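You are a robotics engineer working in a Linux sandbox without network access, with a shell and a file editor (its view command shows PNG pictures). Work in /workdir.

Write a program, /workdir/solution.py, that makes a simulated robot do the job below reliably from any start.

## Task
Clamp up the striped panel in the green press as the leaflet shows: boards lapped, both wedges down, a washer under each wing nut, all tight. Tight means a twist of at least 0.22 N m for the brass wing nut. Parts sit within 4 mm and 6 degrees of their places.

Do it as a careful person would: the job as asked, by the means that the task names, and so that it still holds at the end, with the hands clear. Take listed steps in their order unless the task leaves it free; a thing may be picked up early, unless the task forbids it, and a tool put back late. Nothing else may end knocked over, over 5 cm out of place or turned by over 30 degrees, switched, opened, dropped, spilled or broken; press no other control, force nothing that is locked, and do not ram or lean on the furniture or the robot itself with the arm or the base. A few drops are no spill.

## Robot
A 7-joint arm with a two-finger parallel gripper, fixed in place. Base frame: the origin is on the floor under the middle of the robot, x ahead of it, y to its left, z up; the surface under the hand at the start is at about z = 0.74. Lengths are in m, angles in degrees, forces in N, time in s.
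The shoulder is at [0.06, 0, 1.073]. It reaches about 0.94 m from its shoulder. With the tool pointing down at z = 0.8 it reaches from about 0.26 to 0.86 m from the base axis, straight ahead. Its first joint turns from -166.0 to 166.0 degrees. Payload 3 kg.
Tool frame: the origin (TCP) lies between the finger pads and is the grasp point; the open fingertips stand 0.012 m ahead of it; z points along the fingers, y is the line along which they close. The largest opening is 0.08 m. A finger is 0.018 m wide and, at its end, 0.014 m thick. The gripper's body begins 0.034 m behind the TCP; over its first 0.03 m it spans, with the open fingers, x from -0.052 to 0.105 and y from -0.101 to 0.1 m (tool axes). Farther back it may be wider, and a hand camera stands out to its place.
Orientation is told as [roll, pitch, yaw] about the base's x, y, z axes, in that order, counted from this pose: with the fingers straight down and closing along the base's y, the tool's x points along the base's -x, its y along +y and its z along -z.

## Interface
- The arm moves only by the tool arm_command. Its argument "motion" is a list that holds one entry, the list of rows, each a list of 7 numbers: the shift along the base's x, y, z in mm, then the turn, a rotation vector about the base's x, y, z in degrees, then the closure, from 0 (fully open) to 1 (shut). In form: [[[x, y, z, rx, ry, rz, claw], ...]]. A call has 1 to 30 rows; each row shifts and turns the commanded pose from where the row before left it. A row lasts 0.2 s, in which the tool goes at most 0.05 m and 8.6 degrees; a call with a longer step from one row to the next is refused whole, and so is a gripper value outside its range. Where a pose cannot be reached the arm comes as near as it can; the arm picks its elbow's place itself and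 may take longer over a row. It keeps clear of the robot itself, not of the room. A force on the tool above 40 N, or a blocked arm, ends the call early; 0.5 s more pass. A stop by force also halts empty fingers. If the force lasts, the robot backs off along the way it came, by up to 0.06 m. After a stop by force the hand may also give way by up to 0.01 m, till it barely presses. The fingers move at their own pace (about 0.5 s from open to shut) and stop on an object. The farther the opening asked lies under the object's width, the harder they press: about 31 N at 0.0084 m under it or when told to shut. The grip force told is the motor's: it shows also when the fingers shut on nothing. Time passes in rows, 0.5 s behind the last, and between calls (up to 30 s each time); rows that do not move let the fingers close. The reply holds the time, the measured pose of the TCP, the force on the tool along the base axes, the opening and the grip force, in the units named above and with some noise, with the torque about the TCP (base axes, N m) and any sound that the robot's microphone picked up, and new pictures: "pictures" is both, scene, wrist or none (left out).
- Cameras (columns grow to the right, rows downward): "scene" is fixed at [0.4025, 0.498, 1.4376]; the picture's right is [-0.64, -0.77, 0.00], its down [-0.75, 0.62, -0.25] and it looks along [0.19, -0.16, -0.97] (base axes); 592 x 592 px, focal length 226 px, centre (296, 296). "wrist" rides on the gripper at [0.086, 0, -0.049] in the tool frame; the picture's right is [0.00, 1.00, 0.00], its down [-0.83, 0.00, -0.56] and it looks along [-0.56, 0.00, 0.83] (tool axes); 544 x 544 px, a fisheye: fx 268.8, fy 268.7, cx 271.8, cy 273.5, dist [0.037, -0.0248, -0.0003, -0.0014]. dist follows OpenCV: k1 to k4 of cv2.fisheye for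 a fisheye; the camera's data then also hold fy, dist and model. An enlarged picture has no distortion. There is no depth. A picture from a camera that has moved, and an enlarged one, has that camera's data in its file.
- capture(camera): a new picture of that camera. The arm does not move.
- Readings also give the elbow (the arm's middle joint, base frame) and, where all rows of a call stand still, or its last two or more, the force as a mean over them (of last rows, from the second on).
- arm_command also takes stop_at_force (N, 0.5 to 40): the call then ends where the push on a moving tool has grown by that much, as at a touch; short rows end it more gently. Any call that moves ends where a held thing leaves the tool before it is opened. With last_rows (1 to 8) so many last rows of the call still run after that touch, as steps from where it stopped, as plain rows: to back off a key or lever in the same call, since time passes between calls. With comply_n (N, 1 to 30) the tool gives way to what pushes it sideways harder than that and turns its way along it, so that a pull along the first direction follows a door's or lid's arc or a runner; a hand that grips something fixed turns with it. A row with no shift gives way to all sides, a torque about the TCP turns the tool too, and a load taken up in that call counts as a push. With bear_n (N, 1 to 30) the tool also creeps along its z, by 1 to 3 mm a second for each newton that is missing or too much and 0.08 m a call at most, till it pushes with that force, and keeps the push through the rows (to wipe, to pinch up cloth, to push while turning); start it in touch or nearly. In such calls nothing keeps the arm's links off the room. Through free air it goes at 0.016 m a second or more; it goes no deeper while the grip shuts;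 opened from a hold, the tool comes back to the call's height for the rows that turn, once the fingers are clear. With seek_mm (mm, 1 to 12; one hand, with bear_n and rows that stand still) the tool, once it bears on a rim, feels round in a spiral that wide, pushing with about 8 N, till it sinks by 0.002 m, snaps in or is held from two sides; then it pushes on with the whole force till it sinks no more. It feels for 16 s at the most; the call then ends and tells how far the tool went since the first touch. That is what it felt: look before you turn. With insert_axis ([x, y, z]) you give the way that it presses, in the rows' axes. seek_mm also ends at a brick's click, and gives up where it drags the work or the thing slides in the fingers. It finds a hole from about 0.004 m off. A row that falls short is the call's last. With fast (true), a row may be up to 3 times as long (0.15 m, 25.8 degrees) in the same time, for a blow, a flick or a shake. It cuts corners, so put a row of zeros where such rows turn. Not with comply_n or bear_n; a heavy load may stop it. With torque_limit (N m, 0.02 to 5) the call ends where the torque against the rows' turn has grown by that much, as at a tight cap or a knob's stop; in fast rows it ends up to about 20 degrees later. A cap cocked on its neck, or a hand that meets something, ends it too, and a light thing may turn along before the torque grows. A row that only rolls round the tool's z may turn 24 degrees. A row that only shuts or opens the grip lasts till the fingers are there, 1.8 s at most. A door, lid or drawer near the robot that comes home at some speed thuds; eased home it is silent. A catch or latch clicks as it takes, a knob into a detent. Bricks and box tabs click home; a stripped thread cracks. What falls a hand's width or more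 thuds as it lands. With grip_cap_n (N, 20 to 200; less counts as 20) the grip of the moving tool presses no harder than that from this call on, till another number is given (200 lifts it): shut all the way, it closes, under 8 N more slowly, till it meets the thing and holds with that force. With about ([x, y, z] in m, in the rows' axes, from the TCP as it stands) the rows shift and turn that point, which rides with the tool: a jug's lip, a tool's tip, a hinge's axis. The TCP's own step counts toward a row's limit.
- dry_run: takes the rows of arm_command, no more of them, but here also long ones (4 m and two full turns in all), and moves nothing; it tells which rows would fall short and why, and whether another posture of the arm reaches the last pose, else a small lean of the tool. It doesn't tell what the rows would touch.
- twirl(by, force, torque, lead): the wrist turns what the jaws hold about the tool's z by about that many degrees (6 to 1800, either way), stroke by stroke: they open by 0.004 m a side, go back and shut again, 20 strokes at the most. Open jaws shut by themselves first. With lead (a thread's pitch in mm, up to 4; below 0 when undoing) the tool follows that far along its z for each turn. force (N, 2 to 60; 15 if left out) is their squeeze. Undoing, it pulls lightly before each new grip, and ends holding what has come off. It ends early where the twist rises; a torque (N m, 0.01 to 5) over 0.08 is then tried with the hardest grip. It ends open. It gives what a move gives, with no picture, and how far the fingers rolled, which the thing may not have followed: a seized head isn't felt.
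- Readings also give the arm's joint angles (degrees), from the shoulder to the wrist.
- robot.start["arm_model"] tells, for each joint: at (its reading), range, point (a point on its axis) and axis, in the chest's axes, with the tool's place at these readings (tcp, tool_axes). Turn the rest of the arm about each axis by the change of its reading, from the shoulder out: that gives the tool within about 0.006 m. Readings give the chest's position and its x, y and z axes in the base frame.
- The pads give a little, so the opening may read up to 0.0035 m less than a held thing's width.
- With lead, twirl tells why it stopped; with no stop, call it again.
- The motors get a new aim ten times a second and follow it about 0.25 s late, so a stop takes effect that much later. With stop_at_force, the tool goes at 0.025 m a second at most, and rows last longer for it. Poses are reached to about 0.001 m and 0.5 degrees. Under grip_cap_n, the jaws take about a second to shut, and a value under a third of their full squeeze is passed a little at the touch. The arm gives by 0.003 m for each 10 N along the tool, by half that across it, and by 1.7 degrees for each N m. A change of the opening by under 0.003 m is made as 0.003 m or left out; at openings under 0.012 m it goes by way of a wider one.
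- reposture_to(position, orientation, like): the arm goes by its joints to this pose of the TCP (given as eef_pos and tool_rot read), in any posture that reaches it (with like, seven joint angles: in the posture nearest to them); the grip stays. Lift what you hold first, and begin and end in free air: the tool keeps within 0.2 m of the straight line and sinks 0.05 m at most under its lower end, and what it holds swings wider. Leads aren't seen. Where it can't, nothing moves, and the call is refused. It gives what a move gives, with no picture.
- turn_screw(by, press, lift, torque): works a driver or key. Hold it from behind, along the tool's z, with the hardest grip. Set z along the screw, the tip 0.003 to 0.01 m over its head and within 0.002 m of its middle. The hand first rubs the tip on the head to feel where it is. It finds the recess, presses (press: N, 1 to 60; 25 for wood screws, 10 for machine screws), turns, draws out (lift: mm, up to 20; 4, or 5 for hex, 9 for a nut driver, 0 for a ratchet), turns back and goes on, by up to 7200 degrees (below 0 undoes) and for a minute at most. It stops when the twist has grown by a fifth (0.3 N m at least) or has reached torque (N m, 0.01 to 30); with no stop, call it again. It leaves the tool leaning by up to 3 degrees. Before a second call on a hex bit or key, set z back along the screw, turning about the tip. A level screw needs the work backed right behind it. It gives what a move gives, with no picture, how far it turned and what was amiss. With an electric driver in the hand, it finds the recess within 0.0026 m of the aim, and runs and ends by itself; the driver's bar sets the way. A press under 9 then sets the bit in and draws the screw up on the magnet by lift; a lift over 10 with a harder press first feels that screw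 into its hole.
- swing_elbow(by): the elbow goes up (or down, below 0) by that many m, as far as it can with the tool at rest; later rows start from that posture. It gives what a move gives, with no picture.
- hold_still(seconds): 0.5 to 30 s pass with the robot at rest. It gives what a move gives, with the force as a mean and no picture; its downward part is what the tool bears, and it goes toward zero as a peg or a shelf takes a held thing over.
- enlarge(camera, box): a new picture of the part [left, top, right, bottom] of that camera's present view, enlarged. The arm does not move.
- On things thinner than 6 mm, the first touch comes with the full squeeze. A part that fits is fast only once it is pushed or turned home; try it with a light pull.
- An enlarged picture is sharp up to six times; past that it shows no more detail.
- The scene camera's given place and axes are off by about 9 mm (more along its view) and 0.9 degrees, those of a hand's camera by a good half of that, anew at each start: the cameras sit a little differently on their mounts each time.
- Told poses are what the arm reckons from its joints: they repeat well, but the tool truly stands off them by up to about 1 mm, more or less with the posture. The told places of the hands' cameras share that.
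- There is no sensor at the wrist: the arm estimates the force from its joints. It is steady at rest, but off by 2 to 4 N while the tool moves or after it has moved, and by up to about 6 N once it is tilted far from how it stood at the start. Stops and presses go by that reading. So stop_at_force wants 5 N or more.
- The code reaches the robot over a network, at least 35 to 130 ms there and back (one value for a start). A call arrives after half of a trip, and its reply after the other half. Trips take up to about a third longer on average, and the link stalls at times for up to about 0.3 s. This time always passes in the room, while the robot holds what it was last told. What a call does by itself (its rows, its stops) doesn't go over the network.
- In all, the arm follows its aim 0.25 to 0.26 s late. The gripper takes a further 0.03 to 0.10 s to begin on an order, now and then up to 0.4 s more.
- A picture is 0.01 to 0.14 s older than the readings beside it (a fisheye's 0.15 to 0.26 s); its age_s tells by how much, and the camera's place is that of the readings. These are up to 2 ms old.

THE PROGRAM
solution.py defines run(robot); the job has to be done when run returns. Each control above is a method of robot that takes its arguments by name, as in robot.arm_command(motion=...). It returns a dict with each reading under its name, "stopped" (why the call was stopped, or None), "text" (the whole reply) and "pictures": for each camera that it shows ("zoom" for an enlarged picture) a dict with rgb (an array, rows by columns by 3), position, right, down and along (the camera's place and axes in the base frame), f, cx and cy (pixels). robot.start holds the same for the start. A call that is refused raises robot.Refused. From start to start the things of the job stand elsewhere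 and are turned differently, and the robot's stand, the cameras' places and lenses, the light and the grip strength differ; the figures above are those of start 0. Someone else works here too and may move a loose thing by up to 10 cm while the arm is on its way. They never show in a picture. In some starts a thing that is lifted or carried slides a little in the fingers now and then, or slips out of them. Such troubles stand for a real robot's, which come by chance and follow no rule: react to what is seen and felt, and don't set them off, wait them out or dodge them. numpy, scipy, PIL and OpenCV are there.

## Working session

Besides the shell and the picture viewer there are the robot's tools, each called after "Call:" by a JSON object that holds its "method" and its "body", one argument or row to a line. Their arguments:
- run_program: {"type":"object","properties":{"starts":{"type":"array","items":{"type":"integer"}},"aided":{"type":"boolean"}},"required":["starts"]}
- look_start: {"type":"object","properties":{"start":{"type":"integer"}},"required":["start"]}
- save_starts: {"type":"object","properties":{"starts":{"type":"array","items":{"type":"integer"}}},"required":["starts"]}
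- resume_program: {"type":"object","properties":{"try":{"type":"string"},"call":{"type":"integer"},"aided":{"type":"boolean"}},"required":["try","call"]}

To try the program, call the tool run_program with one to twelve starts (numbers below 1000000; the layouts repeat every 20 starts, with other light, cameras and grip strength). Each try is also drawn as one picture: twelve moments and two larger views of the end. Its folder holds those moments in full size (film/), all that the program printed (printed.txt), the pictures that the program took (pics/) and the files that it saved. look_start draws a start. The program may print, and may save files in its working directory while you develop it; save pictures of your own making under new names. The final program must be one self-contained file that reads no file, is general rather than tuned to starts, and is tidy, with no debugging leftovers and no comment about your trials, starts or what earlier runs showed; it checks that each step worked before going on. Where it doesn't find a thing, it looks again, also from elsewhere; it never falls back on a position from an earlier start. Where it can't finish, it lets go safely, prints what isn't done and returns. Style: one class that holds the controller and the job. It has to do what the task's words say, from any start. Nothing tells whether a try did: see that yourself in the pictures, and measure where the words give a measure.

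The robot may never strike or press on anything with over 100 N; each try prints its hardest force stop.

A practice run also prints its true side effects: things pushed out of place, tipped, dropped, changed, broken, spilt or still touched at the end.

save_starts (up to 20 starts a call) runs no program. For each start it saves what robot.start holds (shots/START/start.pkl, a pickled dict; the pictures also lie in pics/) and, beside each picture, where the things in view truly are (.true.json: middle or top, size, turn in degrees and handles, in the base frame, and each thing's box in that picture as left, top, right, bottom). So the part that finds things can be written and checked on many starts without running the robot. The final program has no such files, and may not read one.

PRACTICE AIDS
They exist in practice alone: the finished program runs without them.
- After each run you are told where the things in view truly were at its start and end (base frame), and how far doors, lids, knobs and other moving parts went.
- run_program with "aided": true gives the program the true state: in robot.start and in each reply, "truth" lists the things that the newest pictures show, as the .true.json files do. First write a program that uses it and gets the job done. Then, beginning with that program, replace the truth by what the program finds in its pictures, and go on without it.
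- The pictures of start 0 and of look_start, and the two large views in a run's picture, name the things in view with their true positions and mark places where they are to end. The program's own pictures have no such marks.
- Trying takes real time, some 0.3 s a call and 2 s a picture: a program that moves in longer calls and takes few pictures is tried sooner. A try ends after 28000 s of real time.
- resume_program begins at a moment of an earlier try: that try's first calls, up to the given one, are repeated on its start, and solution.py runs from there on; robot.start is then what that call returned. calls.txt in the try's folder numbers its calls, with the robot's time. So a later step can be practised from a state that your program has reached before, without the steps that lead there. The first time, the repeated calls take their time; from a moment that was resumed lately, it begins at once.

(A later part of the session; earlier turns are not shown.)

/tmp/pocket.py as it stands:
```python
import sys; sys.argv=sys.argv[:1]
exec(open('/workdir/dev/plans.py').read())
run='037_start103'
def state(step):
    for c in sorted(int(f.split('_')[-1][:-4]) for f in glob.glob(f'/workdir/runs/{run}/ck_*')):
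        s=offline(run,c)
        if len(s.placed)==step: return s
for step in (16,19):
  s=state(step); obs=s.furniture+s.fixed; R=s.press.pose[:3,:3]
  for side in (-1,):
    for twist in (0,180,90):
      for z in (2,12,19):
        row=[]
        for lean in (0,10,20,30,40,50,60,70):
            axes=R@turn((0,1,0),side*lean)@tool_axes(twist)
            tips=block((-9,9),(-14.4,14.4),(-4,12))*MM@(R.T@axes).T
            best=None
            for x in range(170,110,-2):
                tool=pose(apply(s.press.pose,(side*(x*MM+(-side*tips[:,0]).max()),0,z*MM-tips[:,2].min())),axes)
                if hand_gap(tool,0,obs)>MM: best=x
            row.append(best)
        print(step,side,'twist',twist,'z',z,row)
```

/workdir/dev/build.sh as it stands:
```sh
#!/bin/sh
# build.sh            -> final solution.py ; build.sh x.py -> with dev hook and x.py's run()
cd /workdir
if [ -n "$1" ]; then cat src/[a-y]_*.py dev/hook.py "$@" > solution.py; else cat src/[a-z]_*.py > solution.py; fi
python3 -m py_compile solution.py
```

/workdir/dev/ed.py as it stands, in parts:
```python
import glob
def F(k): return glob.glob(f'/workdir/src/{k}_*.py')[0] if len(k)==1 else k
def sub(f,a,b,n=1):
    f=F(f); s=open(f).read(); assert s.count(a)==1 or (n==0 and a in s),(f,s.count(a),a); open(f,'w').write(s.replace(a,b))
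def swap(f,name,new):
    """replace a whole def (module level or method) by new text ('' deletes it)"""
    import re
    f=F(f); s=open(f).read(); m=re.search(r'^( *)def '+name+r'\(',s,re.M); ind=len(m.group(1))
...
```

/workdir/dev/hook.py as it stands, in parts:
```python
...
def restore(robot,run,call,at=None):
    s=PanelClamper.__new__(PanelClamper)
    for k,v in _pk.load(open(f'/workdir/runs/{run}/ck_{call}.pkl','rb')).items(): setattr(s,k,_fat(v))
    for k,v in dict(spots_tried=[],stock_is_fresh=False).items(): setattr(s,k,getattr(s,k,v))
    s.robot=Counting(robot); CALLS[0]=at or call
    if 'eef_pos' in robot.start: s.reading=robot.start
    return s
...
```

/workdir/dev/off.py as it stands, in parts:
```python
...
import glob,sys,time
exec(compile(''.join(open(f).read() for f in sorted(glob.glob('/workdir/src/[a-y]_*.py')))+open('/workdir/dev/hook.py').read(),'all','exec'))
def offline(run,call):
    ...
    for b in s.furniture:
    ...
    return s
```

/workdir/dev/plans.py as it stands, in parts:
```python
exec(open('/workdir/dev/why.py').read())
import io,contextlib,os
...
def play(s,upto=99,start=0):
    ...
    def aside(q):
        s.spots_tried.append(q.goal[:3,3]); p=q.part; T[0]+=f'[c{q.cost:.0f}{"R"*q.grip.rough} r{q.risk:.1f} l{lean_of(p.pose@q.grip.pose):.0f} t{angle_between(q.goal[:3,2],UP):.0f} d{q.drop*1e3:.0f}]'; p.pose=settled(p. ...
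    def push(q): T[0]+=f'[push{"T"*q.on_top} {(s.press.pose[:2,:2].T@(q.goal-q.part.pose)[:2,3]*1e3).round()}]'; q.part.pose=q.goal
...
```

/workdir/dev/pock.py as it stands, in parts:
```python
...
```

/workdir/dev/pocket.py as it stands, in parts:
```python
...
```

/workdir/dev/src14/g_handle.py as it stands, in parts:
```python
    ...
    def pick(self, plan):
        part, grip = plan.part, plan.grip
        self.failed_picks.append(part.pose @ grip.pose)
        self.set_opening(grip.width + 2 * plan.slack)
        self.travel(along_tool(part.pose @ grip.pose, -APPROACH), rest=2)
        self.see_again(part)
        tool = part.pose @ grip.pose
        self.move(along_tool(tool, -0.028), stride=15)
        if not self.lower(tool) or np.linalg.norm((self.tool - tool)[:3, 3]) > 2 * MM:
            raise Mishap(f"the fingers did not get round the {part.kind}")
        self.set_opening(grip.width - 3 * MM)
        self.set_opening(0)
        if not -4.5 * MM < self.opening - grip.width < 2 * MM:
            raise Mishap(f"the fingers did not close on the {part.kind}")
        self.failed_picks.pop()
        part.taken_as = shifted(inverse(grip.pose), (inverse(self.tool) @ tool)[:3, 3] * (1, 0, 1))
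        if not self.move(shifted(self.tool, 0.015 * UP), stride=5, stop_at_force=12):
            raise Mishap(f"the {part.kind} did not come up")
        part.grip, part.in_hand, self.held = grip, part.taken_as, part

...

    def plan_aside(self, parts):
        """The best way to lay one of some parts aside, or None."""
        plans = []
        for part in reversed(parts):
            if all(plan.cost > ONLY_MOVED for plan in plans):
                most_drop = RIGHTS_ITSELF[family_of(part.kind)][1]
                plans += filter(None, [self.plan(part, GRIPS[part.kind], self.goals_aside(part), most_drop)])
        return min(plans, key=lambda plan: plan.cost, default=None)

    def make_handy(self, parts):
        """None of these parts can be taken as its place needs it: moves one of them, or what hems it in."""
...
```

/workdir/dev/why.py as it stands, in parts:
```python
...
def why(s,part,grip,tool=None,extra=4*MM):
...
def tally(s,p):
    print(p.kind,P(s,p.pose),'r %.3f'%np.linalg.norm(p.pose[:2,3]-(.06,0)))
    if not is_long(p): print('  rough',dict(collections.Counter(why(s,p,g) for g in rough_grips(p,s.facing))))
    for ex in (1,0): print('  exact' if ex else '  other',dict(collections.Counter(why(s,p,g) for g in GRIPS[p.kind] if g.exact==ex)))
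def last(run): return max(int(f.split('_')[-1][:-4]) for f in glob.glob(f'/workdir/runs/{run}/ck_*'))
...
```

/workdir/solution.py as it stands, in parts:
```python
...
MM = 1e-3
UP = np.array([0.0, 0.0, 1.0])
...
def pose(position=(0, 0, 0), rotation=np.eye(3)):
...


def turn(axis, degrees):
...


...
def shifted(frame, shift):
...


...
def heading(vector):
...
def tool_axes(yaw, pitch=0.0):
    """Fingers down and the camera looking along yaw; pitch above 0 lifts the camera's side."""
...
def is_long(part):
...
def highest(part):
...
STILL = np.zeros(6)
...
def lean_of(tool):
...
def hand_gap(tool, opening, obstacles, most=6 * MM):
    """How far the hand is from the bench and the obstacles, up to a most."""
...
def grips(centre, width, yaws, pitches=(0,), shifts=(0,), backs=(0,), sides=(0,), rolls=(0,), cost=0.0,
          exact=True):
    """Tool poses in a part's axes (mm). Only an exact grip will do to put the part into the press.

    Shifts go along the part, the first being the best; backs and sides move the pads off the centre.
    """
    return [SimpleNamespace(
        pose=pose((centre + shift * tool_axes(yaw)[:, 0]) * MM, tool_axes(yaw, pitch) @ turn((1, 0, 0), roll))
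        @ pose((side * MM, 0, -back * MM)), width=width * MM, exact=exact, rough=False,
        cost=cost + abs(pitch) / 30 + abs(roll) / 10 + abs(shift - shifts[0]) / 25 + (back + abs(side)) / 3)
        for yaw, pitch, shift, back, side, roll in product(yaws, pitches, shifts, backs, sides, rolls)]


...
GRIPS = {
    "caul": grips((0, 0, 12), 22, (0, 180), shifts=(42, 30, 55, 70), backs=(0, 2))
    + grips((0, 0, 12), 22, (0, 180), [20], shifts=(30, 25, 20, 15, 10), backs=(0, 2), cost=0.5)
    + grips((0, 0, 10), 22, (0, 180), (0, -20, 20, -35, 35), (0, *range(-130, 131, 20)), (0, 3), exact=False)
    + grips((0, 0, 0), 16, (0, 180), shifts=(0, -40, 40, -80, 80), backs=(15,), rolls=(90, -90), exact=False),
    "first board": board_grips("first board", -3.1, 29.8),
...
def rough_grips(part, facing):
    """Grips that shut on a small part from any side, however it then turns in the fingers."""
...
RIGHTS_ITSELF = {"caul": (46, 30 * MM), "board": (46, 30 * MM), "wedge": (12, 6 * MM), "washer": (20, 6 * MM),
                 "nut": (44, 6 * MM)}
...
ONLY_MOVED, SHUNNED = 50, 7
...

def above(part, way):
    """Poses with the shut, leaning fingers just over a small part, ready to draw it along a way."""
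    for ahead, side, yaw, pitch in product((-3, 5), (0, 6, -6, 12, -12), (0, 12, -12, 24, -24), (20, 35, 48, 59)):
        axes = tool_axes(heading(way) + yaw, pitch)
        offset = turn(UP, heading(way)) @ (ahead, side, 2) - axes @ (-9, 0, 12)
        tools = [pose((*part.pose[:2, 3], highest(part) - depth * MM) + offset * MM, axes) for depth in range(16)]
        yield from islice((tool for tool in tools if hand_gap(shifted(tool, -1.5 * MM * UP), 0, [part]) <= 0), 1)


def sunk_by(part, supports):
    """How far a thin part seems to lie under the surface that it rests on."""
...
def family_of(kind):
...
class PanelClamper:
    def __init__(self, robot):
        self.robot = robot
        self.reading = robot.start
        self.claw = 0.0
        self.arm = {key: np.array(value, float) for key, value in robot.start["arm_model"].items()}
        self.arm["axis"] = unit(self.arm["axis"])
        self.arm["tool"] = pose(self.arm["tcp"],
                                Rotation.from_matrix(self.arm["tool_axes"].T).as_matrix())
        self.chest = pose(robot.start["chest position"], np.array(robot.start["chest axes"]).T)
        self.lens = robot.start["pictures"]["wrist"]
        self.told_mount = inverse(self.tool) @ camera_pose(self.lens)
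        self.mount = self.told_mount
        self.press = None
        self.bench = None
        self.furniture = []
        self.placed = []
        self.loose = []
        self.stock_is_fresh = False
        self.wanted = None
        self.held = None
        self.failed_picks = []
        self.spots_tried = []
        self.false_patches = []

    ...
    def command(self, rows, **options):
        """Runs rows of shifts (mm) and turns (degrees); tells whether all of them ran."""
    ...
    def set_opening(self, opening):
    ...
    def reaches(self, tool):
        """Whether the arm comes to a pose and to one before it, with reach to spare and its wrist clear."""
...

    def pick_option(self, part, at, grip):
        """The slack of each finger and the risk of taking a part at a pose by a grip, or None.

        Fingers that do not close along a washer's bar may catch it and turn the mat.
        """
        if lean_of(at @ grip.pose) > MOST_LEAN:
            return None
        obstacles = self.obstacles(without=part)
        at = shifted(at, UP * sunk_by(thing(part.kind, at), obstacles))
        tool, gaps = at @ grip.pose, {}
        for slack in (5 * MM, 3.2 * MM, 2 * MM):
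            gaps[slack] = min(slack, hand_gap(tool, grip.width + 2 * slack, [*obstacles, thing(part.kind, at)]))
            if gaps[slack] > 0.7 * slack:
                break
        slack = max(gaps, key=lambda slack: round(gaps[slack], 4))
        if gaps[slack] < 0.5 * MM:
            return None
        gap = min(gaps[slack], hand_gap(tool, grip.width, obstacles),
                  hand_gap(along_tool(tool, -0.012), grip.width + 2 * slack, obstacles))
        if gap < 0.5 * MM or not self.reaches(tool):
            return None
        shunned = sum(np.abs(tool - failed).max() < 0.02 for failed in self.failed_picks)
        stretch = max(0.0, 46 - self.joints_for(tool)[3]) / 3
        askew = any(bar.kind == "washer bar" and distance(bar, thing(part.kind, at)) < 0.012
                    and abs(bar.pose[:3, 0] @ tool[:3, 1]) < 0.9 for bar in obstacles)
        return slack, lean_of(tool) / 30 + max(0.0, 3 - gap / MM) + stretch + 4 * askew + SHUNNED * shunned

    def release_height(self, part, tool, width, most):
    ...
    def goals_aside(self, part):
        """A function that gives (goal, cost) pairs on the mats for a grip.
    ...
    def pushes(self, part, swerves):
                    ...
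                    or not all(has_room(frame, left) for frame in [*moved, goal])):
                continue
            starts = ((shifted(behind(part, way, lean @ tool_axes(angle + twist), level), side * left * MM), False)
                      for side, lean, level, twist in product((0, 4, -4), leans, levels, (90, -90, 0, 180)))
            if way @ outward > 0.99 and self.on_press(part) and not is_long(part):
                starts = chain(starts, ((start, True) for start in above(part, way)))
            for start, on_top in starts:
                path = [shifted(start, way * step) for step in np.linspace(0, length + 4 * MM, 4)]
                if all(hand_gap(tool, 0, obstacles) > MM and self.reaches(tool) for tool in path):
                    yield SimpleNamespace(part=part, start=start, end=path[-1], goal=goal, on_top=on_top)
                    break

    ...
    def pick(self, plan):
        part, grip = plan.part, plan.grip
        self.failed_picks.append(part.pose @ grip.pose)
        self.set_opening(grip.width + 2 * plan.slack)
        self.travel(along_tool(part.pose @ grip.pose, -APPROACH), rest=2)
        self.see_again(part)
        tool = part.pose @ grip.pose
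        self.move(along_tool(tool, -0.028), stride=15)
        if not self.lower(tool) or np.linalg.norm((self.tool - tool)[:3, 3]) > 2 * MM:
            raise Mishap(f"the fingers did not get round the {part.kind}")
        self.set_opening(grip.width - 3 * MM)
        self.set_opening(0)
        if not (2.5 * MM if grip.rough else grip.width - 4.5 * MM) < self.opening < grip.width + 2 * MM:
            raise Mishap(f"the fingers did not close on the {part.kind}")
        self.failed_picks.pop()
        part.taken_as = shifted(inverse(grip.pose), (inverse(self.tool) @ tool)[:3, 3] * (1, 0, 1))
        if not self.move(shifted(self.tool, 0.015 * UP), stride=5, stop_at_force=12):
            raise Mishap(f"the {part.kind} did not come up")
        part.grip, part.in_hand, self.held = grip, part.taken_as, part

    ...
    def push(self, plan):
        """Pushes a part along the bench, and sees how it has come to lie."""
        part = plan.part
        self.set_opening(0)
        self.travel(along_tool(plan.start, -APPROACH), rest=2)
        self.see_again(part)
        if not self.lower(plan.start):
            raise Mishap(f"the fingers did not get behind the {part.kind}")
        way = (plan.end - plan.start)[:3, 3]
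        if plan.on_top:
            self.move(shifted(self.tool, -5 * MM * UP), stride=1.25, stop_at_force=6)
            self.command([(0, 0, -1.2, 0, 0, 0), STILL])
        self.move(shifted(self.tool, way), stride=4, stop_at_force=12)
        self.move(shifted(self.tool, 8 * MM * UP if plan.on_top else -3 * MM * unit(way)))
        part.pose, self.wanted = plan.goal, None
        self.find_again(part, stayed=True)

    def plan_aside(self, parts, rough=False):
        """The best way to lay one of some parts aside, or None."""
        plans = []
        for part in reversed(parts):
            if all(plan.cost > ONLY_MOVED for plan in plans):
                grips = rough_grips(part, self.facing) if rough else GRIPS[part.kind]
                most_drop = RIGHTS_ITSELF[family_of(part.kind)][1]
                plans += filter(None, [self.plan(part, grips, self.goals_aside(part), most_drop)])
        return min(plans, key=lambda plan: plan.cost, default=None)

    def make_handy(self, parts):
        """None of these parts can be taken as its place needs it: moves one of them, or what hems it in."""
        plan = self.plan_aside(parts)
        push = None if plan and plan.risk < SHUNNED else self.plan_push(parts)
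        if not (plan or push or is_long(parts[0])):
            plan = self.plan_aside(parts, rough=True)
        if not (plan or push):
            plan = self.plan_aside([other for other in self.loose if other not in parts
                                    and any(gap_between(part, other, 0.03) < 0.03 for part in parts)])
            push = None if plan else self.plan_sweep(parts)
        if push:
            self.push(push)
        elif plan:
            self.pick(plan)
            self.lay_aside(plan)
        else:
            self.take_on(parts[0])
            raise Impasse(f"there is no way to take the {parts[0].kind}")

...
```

```bash
cd /workdir && for k in 143 167 175 178; do echo "#### $k"; awk '/DROP/{p=1} p' runs/054_start$k/out.txt | grep -v "none cpu\|press moved\|in hand\|^  File\|^    [a-z~]\|^Trace\|again" | sed 's/  */ /g; s/slack.*cost/cost/; s/grip \[[^]]*\]//' | cut -c1-170 | head -42; done
```

```text
#### 143
DROP at -138.34089528347212 17.4795254173207
A try with the washer failed: test drop.
[268] washer22 washer [-137.19 17.72 2.44] [ 0.1 0.1 89.1] sup 0.94 cpu 0.4 
A try with the washer failed: there is no way to take the washer.
[291] washer23 washer [-137.2 17.5 2.41] [-0.1 -0. 89.3] sup 0.95 cpu 0.4 
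A try with the washer failed: there is no way to take the washer.
[302] washer24 washer [-137.1 17.46 2.38] [-0.1 0. 89.1] sup 0.97 cpu 0.4 
A try with the washer failed: there is no way to take the washer.
 ~~~^^
<run_path>.Mishap: every try with the washer failed
== call 302 t=452 cpu=66 real=689 end
#### 167
DROP at -134.00089246800357 -19.713711784165003
A try with the washer failed: test drop.
[215] washer20 washer [-133.5 -19.84 2.35] [-0.2 0.1 89.7] sup 0.95 cpu 0.3 
 push washer [-133.5 -19.84 2.35] [-0.2 0.1 89.7] to [-153.5 -19.75 2. ] [ 0. -0.1 89.7] from [-133.36 -13.86 20.13] [-179.9 -48. -0.3] top True cpu 0.5
 [236] arm_command stopped: stopped in row 4: the force on the tool changed by as much as was aske [0.3645, 0.38, 0.7787] [-0.5, 1.1, 0.1] [-0.08, 0.04, 0.03] 0.0
[245] washer21 washer [-133.53 -19.78 2.62] [ -0.1 0.2 106.4] sup 0.95 cpu 0.8 
 push washer [-133.53 -19.78 2.62] [ -0.1 0.2 106.4] to [-153.53 -19.78 2. ] [ 0. -0.1 106.4] from [-133.42 -13.8 20.41] [-179.9 -48. -0.1] top True cpu 0.6
 [250] arm_command stopped: stopped in row 5: the force on the tool changed by as much as was aske [0.3645, 0.3805, 0.7787] [-0.2, 0.0, 1.1] [0.08, 0.06, 0.21] 0.0
[259] washer22 washer [-134. -20.09 2.44] [-0.1 0.2 68.9] sup 0.95 cpu 0.8 
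 push washer [-134. -20.09 2.44] [-0.1 0.2 68.9] to [-154. -20.09 2. ] [ 0. -0.1 68.9] from [-133.89 -14.11 20.23] [-179.9 -48. -0.1] top True cpu 0.7
 [264] arm_command stopped: stopped in row 5: the force on the tool changed by as much as was aske [0.365, 0.3818, 0.7787] [-0.7, 0.9, -0.2] [-0.06, 0.07, 0.07] 0.0
[273] washer23 washer [-134.05 -20.01 2.6 ] [-0.2 0.2 82. ] sup 0.95 cpu 0.9 
 push washer [-134.05 -20.01 2.6 ] [-0.2 0.2 82. ] to [-154.05 -20.01 2. ] [ 0. -0.1 82. ] from [-133.94 -14.03 20.39] [-179.9 -48. -0.1] top True cpu 1.6
 [278] arm_command stopped: stopped in row 5: the force on the tool changed by as much as was aske [0.3638, 0.3813, 0.7787] [-1.1, 1.1, 1.1] [0.01, 0.05, 0.15] 0.0
[287] washer24 washer [-134.35 -20.04 2.74] [-0.1 0.1 96.9] sup 0.94 cpu 0.8 
 push washer [-134.35 -20.04 2.74] [-0.1 0.1 96.9] to [-154.35 -20.04 2. ] [ 0. -0.1 96.9] from [-134.24 -14.06 20.52] [-179.9 -48. -0.1] top True cpu 1.5
 [292] arm_command stopped: stopped in row 5: the force on the tool changed by as much as was aske [0.3643, 0.3818, 0.7787] [-0.4, 0.9, 2.9] [0.21, 0.02, 0.09] 0.0
[301] washer25 washer [-134.67 -20.18 2.51] [-0.1 0.2 62.4] sup 0.95 cpu 0.9 
 push washer [-134.67 -20.18 2.51] [-0.1 0.2 62.4] to [-154.67 -20.18 2. ] [ 0. -0. 62.4] from [-139.18 -14.2 20.57] [-179.9 -35. -0. ] top True cpu 1.3
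 [306] arm_command stopped: stopped in row 4: the force on the tool changed by as much as was aske [0.3626, 0.3855, 0.7791] [-0.3, 0.7, 2.0] [0.02, 0.09, 0.11] 0.0
[315] washer26 washer [-161.32 -20.7 -8.62] [ 64.1 8.8 -96. ] sup 0.69 cpu 0.9 
A try with the washer failed: the washer does not come to lie as it is needed.
 plan washer [402.11 96.91 -1.64] [-0. 0.2 76.7]  [180. 0. 180.] cost 1.0 to [132. 56. 18.4] [ 0. 0. 90.] cpu 0.8
[343] washer27 washer [322.49 68.59 -9.88] [ 0.1 0.3 92.1] sup 0.89 cpu 0.4 
RETRIEVED washer
== call 343 t=542 cpu=59 real=807 washer
 plan nut [408.02 -60.78 -6.2 ] [0.2 0.1 2. ]  [180. 0. 180.] cost 0.6 to [132. 56. 63.1] [ 0. 0. -135.] cpu 0.2
DROP at -138.76491422017898 -21.7200551790435
A try with the nut failed: test drop.
[366] nut28 nut [-138.09 -22.72 6.11] [-0.6 -0. 87. ] sup 0.72 cpu 0.8 
 plan wedge [-177.17 -60.67 2.87] [ 2.1 -60.8 177.8]  [180. -65. 180.] cost 7.4 to [-294.83 -130.7 14.64] [ -0. 0.1 -90.1] cpu 3.0
[387] wedge29 wedge [-295.35 -131.43 14.72] [-0.1 0.2 89.9] sup 0.89 cpu 0.9 
 sweep nut [-138.09 -22.72 6.11] [-0.6 -0. 87. ] to [-238.09 -22.7 -5.76] [ 0. -0.1 87. ] from [-130.73 -22.75 37.6 ] [-179.9 -20. -0. ] top True cpu 2.9
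 [392] arm_command stopped: stopped in row 5: the force on the tool changed by as much as was aske [0.3568, 0.3762, 0.7963] [-0.2, -0.6, 2.0] [0.17, -0.06, 0.11] 0.0
[401] nut30 nut [-240.26 -6.63 8. ] [108.3 -72.9 72.4] sup 0.25 cpu 2.1 REJECTED
[407] strays nut 22 cpu 7
[413] nut31 nut [-150.28 -22.23 6.09] [ 0.1 -0. -121.7] sup 0.73 cpu 0.9 
 plan nut [-150.28 -22.23 6.09] [ 0.1 -0. -121.7]  [-180. 0. -110.] cost 9.9 to [325.3 -5.4 -5.94] [ 0.1 -0. 22.2] cpu 12.0
 [419] arm_command stopped: stopped in row 1: the held thing left the tool; the commanded pose is [0.353, 0.3942, 0.7797] [-2.1, 1.1, 0.2] [-0.18, -0.28, 0.2] 0.0364
A try with the nut failed: the fingers did not close on the nut.
[433] nut32 nut [-149.3 -22.8 6.2] [ -0.4 -0.3 -75.1] sup 0.73 cpu 0.6 
 plan nut [-149.3 -22.8 6.2] [ -0.4 -0.3 -75.1]  [180. 0. 22.5] cost 2.4 to [132. 56. 63.1] [ 0. 0. 30.] cpu 0.3
#### 175
DROP at -136.3778275912058 19.97218488618134
A try with the washer failed: test drop.
[214] washer20 washer [-136.01 19.78 2.26] [-0. 0.2 73.2] sup 0.94 cpu 0.3 
 push washer [-136.01 19.78 2.26] [-0. 0.2 73.2] to [-171.03 19.76 -17.43] [ 0. 0.1 73.2] from [-135.9 19.81 20. ] [179.9 -48. 0.1] top True cpu 1.2
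 [231] arm_command stopped: stopped in row 5: the force on the tool changed by as much as was aske [0.2166, 0.5624, 0.7788] [2.6, -0.9, 0.5] [0.17, 0.48, -0.24] 0.0
[240] washer21 washer [-166.33 18.19 -17.53] [-0.3 0.4 72.1] sup 0.91 cpu 0.3 
 plan washer [420.17 96.89 -2.35] [-0.1 0.3 51.9]  [-180. 0. -165.] cost 1.2 to [132. 56. 18.4] [ 0. 0. 75.] cpu 0.8
[263] washer22 washer [339.73 44.18 -10.29] [-0.1 0.4 73.4] sup 0.89 cpu 0.4 
RETRIEVED washer
== call 263 t=394 cpu=39 real=592 washer
 plan nut [ 418.15 -100.77 -5.77] [ -0.2 0.1 179.3]  [180. 0. 180.] cost 0.6 to [132. 56. 63.1] [ 0. 0. -135.] cpu 0.1
DROP at -136.43906935962585 -21.13055551198665
A try with the nut failed: test drop.
[286] nut23 nut [-137.65 -20.58 6.33] [ 0.3 0.2 90.5] sup 0.80 cpu 0.6 
 push nut [-137.65 -20.58 6.33] [ 0.3 0.2 90.5] to [-123.63 -6.32 5.5 ] [ 0. 0.1 90.5] from [-167.03 -44.77 21.17] [-159.6 -19.6 -48. ] top False cpu 0.7
[298] nut24 nut [-130.87 -4.21 8.87] [-81.3 -5.2 99.5] sup 0.17 cpu 2.7 REJECTED
[304] strays nut 18 cpu 7
[310] nut25 nut [-134.86 -20.16 6.34] [ -0.3 -0.1 -80.1] sup 0.80 cpu 0.9 
 push nut [-134.86 -20.16 6.34] [ -0.3 -0.1 -80.1] to [-154.86 -20.16 5.5 ] [ -0. -0.1 -80.1] from [-127.49 -20.12 37.82] [179.9 -20. 0. ] top True cpu 0.6
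 [315] arm_command stopped: stopped in row 4: the force on the tool changed by as much as was aske [0.1897, 0.5314, 0.7967] [1.4, 0.9, 3.0] [-0.06, 0.39, -0.25] 0.0
[324] nut26 nut [-139.73 -18.23 6.49] [ -0.4 -0.2 -79.7] sup 0.81 cpu 0.6 
 push nut [-139.73 -18.23 6.49] [ -0.4 -0.2 -79.7] to [-174.75 -18.25 -13.88] [ -0. -0.1 -79.7] from [-132.36 -18.19 37.98] [179.9 -20. 0. ] top True cpu 8.1
 [329] arm_command stopped: stopped in row 5: the force on the tool changed by as much as was aske [0.1892, 0.5368, 0.7966] [1.3, -1.5, 0.1] [0.12, 0.32, -0.1] 0.0
[338] nut27 nut [-189.95 -17. 12.02] [ 97.8 -24.9 87. ] sup 0.21 cpu 3.9 REJECTED
[344] strays nut 23 cpu 8
[350] nut28 nut [-146.34 -15.18 6.55] [ 0.2 0.2 101.4] sup 0.79 cpu 1.0 
 plan nut [-146.34 -15.18 6.55] [ 0.2 0.2 101.4]  [180. 0. 157.5] cost 1.6 to [132. 56. 63.1] [ 0. 0. -105.] cpu 0.4
[373] nut29 nut [-293.54 -159.09 -5.47] [ -0.1 -0.2 -157.2] sup 0.85 cpu 0.7 
RETRIEVED nut
== call 373 t=598 cpu=92 real=893 nut
 plan washer [420.26 135.96 -2.21] [ 0. 0.4 53.5]  [-180. 0. -165.] cost 1.1 to [132. 56. 18.4] [ 0. 0. 75.] cpu 1.0
DROP at 137.33940428530926 21.750269686089553
A try with the washer failed: test drop.
[398] washer30 washer [137.28 21.48 2.29] [-0.2 0.3 76. ] sup 0.88 cpu 0.5 
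 push washer [137.28 21.48 2.29] [-0.2 0.3 76. ] to [172.27 21.46 -17.65] [ 0. 0.1 76. ] from [137.19 21.51 20.08] [-179.9 -48. 179.9] top True cpu 1.5
 [403] arm_command stopped: stopped in row 4: the force on the tool changed by as much as was aske [0.3848, 0.3472, 0.7788] [0.7, -1.1, 1.6] [0.06, 0.13, 0.04] 0.0
[412] washer31 washer [161.38 17.24 -8.19] [67.3 -0.3 81.5] sup 0.75 cpu 0.9 
 plan washer [419.71 57.15 -2.31] [-0.1 0.4 51.1]  [-180. 0. -165.] cost 1.2 to [132. 56. 18.4] [ 0. 0. 75.] cpu 0.9
[435] washer32 washer [337.66 -31.17 -10.16] [ 0. 0.3 74.3] sup 0.88 cpu 0.4 
RETRIEVED washer
== call 435 t=697 cpu=99 real=1055 washer
 plan nut [418.47 -61.47 -5.89] [ -0.3 0.1 179.4]  [180. 0. 180.] cost 0.5 to [132. 56. 63.1] [ 0. 0. -135.] cpu 0.1
#### 178
DROP at 137.9102942086687 18.661050887079135
A try with the washer failed: test drop.
[221] washer20 washer [138.02 17.95 2.51] [ 0.1 -0.1 44.5] sup 0.86 cpu 0.3 
 push washer [138.02 17.95 2.51] [ 0.1 -0.1 44.5] to [238. 17.05 -9.47] [ 0.1 -0. 44.5] from [137.93 17.92 20.24] [179.8 -48.1 179.6] top True cpu 1.0
 [240] arm_command stopped: stopped in row 4: the force on the tool changed by as much as was aske [0.4414, 0.3198, 0.7782] [1.6, -0.7, -1.8] [0.11, 0.0, -0.02] 0.0
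[249] washer21 washer [224.34 13.63 -3.92] [ 63.2 -1.8 -96.1] sup 0.09 cpu 0.9 REJECTED
[255] strays washer 4 cpu 1
[261] washer22 washer [167.62 14.17 0.6 ] [45.6 -0.5 55.2] sup 0.14 cpu 0.9 REJECTED
[267] washer23 washer [152.6 -36.16 -20.65] [ 1.1 -3.9 50.4] sup 0.08 cpu 0.9 REJECTED
[273] washer24 washer [366.08 51.13 -9.45] [51.2 -4.1 86.7] sup 0.19 cpu 0.8 REJECTED
 plan washer [441.54 27.06 -2.37] [-0. 0.1 48.6]  [-180. 0. -120.] cost 1.4 to [132. 56. 18.4] [ 0. 0. 30.] cpu 0.8
 plan washer [446.25 66.1 -2.34] [ 0.1 0.1 48.9]  [-180. 0. -165.] cost 1.5 to [132. 56. 18.4] [ 0. 0. 75.] cpu 0.8
 plan washer [451.07 105.34 -2.37] [ 0. 0. 50.5]  [-180. 0. -165.] cost 1.6 to [132. 56. 18.4] [ 0. 0. 75.] cpu 0.8
[308] washer25 washer [293.27 -14.11 -10.2 ] [-0.1 0.2 24.2] sup 0.87 cpu 0.4 
RETRIEVED washer
== call 308 t=492 cpu=57 real=733 washer
 plan nut [ 409.3 -126.77 -6.56] [ 0.2 0.1 -13.5]  [180. 0. 157.5] cost 0.0 to [132. 56. 63.1] [ 0. 0. -120.] cpu 0.0
DROP at 137.41890952645772 17.307811056634133
A try with the nut failed: test drop.
[331] nut26 nut [136.65 17.28 6.41] [ -0.4 0.1 -68. ] sup 0.56 cpu 3.5 
 push nut [136.65 17.28 6.41] [ -0.4 0.1 -68. ] to [236.64 17.3 -5.96] [ -0. 0.1 -68. ] from [129.33 17.22 37.9 ] [ 179.9 -20.1 -180. ] top True cpu 1.2
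 [336] arm_command stopped: stopped in row 5: the force on the tool changed by as much as was aske [0.4366, 0.3266, 0.796] [1.7, -0.3, 1.0] [0.14, 0.15, -0.08] 0.0
[345] nut27 nut [220.93 18.03 12.27] [155.2 -51.7 18.3] sup 0.08 cpu 3.6 REJECTED
[351] strays nut 20 cpu 9
[357] nut28 nut [141.8 12.09 6. ] [ -0.3 0.3 -29.8] sup 0.63 cpu 6.9 
 push nut [141.8 12.09 6. ] [ -0.3 0.3 -29.8] to [241.79 12.12 -5.98] [ 0.1 0.1 -29.8] from [134.48 12.04 35.55] [ 179.9 -20.1 -180. ] top True cpu 7.7
 [362] arm_command stopped: stopped in row 5: the force on the tool changed by as much as was aske [0.4355, 0.3188, 0.7939] [1.2, -1.6, 0.3] [0.35, 0.14, -0.01] 0.0
[371] nut29 nut [225.87 9.28 14.92] [137.8 -82.2 35.7] sup 0.05 cpu 3.7 REJECTED
[377] strays nut 14 cpu 7
[383] nut30 nut [143.27 11.3 5.7 ] [ 0.3 -0.5 156.8] sup 0.64 cpu 6.6 
 push nut [143.27 11.3 5.7 ] [ 0.3 -0.5 156.8] to [243.25 11.32 -5.98] [ -0.1 -0.1 156.8] from [135.95 11.25 34.3 ] [ 179.9 -20.1 -180. ] top True cpu 15.1
 [388] arm_command stopped: stopped in row 4: the force on the tool changed by as much as was aske [0.4357, 0.3168, 0.7934] [-0.1, -0.9, -1.8] [0.09, 0.1, -0.12] 0.0
[397] nut31 nut [229.6 12.91 -2.01] [118.1 0.1 83.2] sup 0.07 cpu 2.7 REJECTED
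[403] strays nut 16 cpu 7
[409] nut32 nut [144.34 10.85 5.72] [ -0. -0.1 161.3] sup 0.67 cpu 5.5 
 push nut [144.34 10.85 5.72] [ -0. -0.1 161.3] to [244.32 10.87 -5.98] [ -0.1 -0.1 161.3] from [137.02 10.8 34.2 ] [ 179.9 -20.1 -180. ] top True cpu 13.0
 [414] arm_command stopped: stopped in row 5: the force on the tool changed by as much as was aske [0.4361, 0.3168, 0.7932] [0.5, -1.4, -1.0] [0.21, 0.01, -0.19] 0.0
[423] nut33 nut [227.2 11.09 9.95] [134.7 -38.1 46.3] sup 0.11 cpu 1.9 REJECTED
[429] strays nut 10 cpu 6
[435] nut34 nut [144.95 9.93 5.77] [ -0. 0.1 164.4] sup 0.65 cpu 5.7 
 push nut [144.95 9.93 5.77] [ -0. 0.1 164.4] to [244.94 9.95 -5.99] [ -0.1 -0.1 164.4] from [137.63 9.87 34.29] [ 179.9 -20.1 -180. ] top True cpu 18.6
 [440] arm_command stopped: stopped in row 5: the force on the tool changed by as much as was aske [0.4357, 0.3151, 0.7931] [0.5, 0.5, -2.3] [0.07, 0.08, -0.09] 0.0
```

```bash
cd /workdir && cat > /tmp/e.py <<'EOF'
exec(open('/workdir/dev/ed.py').read())
sub('c',"exact=exact, rough=False,\n","exact=exact,\n")
swap('c','rough_grips','')
s=open(F('c')).read(); import re; open(F('c'),'w').write(re.sub(r'\n{4,}','\n\n\n',s))
sub('g','''        if not (2.5 * MM if grip.rough else grip.width - 4.5 * MM) < self.opening < grip.width + 2 * MM:''','''        if not -4.5 * MM < self.opening - grip.width < 2 * MM:''')
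swap('g','plan_aside','''
    def plan_aside(self, parts):
        """The best way to lay one of some parts aside, or None."""
        plans = []
        for part in reversed(parts):
            if all(plan.cost > ONLY_MOVED for plan in plans):
                most_drop = RIGHTS_ITSELF[family_of(part.kind)][1]
                plans += filter(None, [self.plan(part, GRIPS[part.kind], self.goals_aside(part), most_drop)])
        return min(plans, key=lambda plan: plan.cost, default=None)
''')
sub('g','''        if not (plan or push or is_long(parts[0])):
            plan = self.plan_aside(parts, rough=True)
''','')
sub('/workdir/dev/why.py',"    if not is_long(p): print('  rough',dict(collections.Counter(why(s,p,g) for g in rough_grips(p,s.facing))))\n","")
swap('c','above','''
def above(part, way):
    """Poses with the shut, leaning fingers just over a small part, ready to draw it along a way."""
    backs = (3, -5) if part.kind == "washer" else (20, 14, 8, 3, -5)
    for back, side, yaw, pitch in product(backs, (0, 6, -6, 12, -12), (0, 12, -12, 24, -24), (20, 35, 48, 59)):
        axes = tool_axes(heading(way) + yaw, pitch)
        offset = turn(UP, heading(way)) @ (-back, side, 2) - axes @ (-9, 0, 12)
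        tools = (pose((*part.pose[:2, 3], highest(part) - depth * MM) + offset * MM, axes) for depth in range(16))
        yield from islice((tool for tool in tools if hand_gap(shifted(tool, -1.5 * MM * UP), 0, [part]) <= 0), 1)
''')
sub('g',"self.command([(0, 0, -1.2, 0, 0, 0), STILL])","self.command([(0, 0, -2, 0, 0, 0), STILL])")
sub('g','''        shunned = sum(np.abs(tool - failed).max() < 0.02 for failed in self.failed_picks)
''','')
sub('g','''        return slack, lean_of(tool) / 30 + max(0.0, 3 - gap / MM) + stretch + 4 * askew + SHUNNED * shunned
''','''        risk = lean_of(tool) / 30 + max(0.0, 3 - gap / MM) + stretch + 4 * askew
        return slack, risk + SHUNNED * self.times_tried(tool)
''')
sub('g','''    def pick_option(''','''    def times_tried(self, tool):
        """How often the hand has gone to about this pose for a part that is still there."""
        return sum(np.abs(tool - tried).max() < 0.02 for tried in self.poses_tried)

    def pick_option(''')
sub('g','failed_picks','poses_tried',0); sub('e','failed_picks','poses_tried',0)
sub('g','''                if all(hand_gap(tool, 0, obstacles) > MM and self.reaches(tool) for tool in path):
''','''                if self.times_tried(start) < 2 and all(hand_gap(tool, 0, obstacles) > MM and self.reaches(tool)
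                                                       for tool in path):
''')
sub('g','''        part = plan.part
        self.set_opening(0)
''','''        part = plan.part
        self.poses_tried.append(plan.start)
        self.set_opening(0)
''')
sub('/workdir/dev/hook.py','dict(spots_tried=[],','dict(spots_tried=[],poses_tried=[],')
EOF
python3 /tmp/e.py; grep -n failed_picks src/* dev/*.py; timeout 300 python3 dev/pocket.py nut 2 3 5 7 8 9 10 11 12 14 15 2>&1 | cut -c1-200; timeout 100 python3 dev/pocket.py washer 2 6 2>&1 | cut -c1-200; diff -r src dev/src14 | grep -c '^[<>]'; sh dev/build.sh; awk 'length>120' solution.py; python3 -m pyflakes solution.py 2>&1 | head
```

```text
dev/cross.py:13:    for a,v in dict(failed_picks=[],false_patches=[]).items(): setattr(s,a,v)
3 [-128.7     2.96    9.68] [  -0.    30.  -148.8] n[pushT [-100.    0.]] 16
5 [132.25  31.11  10.51] [   0.  -40. -160.] n[pushT [70.  0.]] 15
8 [-140.05  -31.86    7.33] [ -5.  -10.  -39.1] n[pushT [-70.  -7.]] 16
10 [133.12 -31.25   9.17] [  -5.   -25.  -141.9] n[pushT [ 99. -12.]] 28
multiprocessing.pool.RemoteTraceback: 
"""
Traceback (most recent call last):
  File "/workdir/dev/pocket.py", line 12, in one
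    s,p,step=load(A[0],i); d=P(s,p.pose); t=time.process_time(); r=play(s,step+1,step); print(i,d,r,'%.0f'%(time.process_time()-t),flush=True)
                                                                   ~~~~^^^^^^^^^^^^^^^
  File "<string>", line 23, in play
  File "all", line 1989, in fetch
  File "all", line 1967, in make_handy
  File "<string>", line 16, in aside
AttributeError: 'types.SimpleNamespace' object has no attribute 'rough'
"""

The above exception was the direct cause of the following exception:

Traceback (most recent call last):
  File "/workdir/dev/pocket.py", line 14, in <module>
    with Pool(2) as pool: pool.map(one,list(map(int,A[1:])),1)
                          ~~~~~~~~^^^^^^^^^^^^^^^^^^^^^^^^^^^^
AttributeError: 'types.SimpleNamespace' object has no attribute 'rough'
multiprocessing.pool.RemoteTraceback: 
"""
Traceback (most recent call last):
  File "/workdir/dev/pocket.py", line 12, in one
    s,p,step=load(A[0],i); d=P(s,p.pose); t=time.process_time(); r=play(s,step+1,step); print(i,d,r,'%.0f'%(time.process_time()-t),flush=True)
                                                                   ~~~~^^^^^^^^^^^^^^^
  File "<string>", line 23, in play
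  File "all", line 1989, in fetch
  File "all", line 1967, in make_handy
  File "<string>", line 16, in aside
AttributeError: 'types.SimpleNamespace' object has no attribute 'rough'
"""

The above exception was the direct cause of the following exception:

Traceback (most recent call last):
  File "/workdir/dev/pocket.py", line 14, in <module>
    with Pool(2) as pool: pool.map(one,list(map(int,A[1:])),1)
                          ~~~~~~~~^^^^^^^^^^^^^^^^^^^^^^^^^^^^
AttributeError: 'types.SimpleNamespace' object has no attribute 'rough'
62
python3.13: No module named pyflakes
```

```bash
cd /workdir && sed -i 's/{"R"\*q.grip.rough}//' dev/plans.py && sed -i 's/failed_picks/poses_tried/' dev/cross.py; timeout 300 python3 dev/pocket.py nut 2 7 9 11 12 14 15 2>&1 | cut -c1-200; timeout 100 python3 dev/pocket.py washer 2 6 2>&1 | cut -c1-200; grep -n "def push(" -A20 src/g_handle.py
cp -r src dev/src15; sh dev/build.sh dev/full.py
```

```text
2 [-138.92  -19.07    5.65] [  0.    0.  124.5] n[pushT [-35.   0.]][c10 r0.8 l25 t0 d0] 17
7 [142.73  21.5   11.02] [120.    5.   77.5] n[pushT [35. -0.]][c26 r3.3 l28 t40 d4] 18
9 [136.22  -3.91   9.64] [90.  -5.  70.2] n[pushT [70. -0.]][c24 r2.9 l34 t34 d0] 19
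11 [-127.37   16.13    5.63] [  0.    0.  -71.2] n[pushT [-20.  -0.]][c7 r1.6 l48 t0 d0] 22
12 [-140.52   17.65    9.64] [  90.   -5. -167.] n[pushT [-100.   -0.]][c65 r3.2 l41 t124 d2][c28 r2.4 l25 t42 d6] 19
14 [145.1   24.87   9.54] [ 90.    5.  -85.6] n[pushT [35.  3.]][c70 r2.2 l41 t124 d0][c24 r3.9 l52 t34 d0] 16
15 [134.8  -28.24   9.64] [ 90.   -5.  148.7] n[pushT [100.   0.]][c24 r2.9 l34 t34 d4] 26
2 [-138.91  -19.07    2.16] [  0.    0.  124.5] w[pushT [-35.   0.]][c10 r3.0 l25 t0 d2]2r2.2 5
6 [128.11  85.79   2.06] [   0.     0.  -117.2] w[pushT [20. -0.]][c8 r2.4 l15 t0 d2]2r2.2 7
307:    def push(self, plan):
308-        """Pushes a part along the bench, and sees how it has come to lie."""
309-        part = plan.part
310-        self.poses_tried.append(plan.start)
311-        self.set_opening(0)
312-        self.travel(along_tool(plan.start, -APPROACH), rest=2)
313-        self.see_again(part)
314-        if not self.lower(plan.start):
315-            raise Mishap(f"the fingers did not get behind the {part.kind}")
316-        way = (plan.end - plan.start)[:3, 3]
317-        if plan.on_top:
318-            self.move(shifted(self.tool, -5 * MM * UP), stride=1.25, stop_at_force=6)
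319-            self.command([(0, 0, -2, 0, 0, 0), STILL])
320-        self.move(shifted(self.tool, way), stride=4, stop_at_force=12)
321-        self.move(shifted(self.tool, 8 * MM * UP if plan.on_top else -3 * MM * unit(way)))
322-        part.pose, self.wanted = plan.goal, None
323-        self.find_again(part, stayed=True)
324-
325-    def plan_aside(self, parts):
326-        """The best way to lay one of some parts aside, or None."""
327-        plans = []
```

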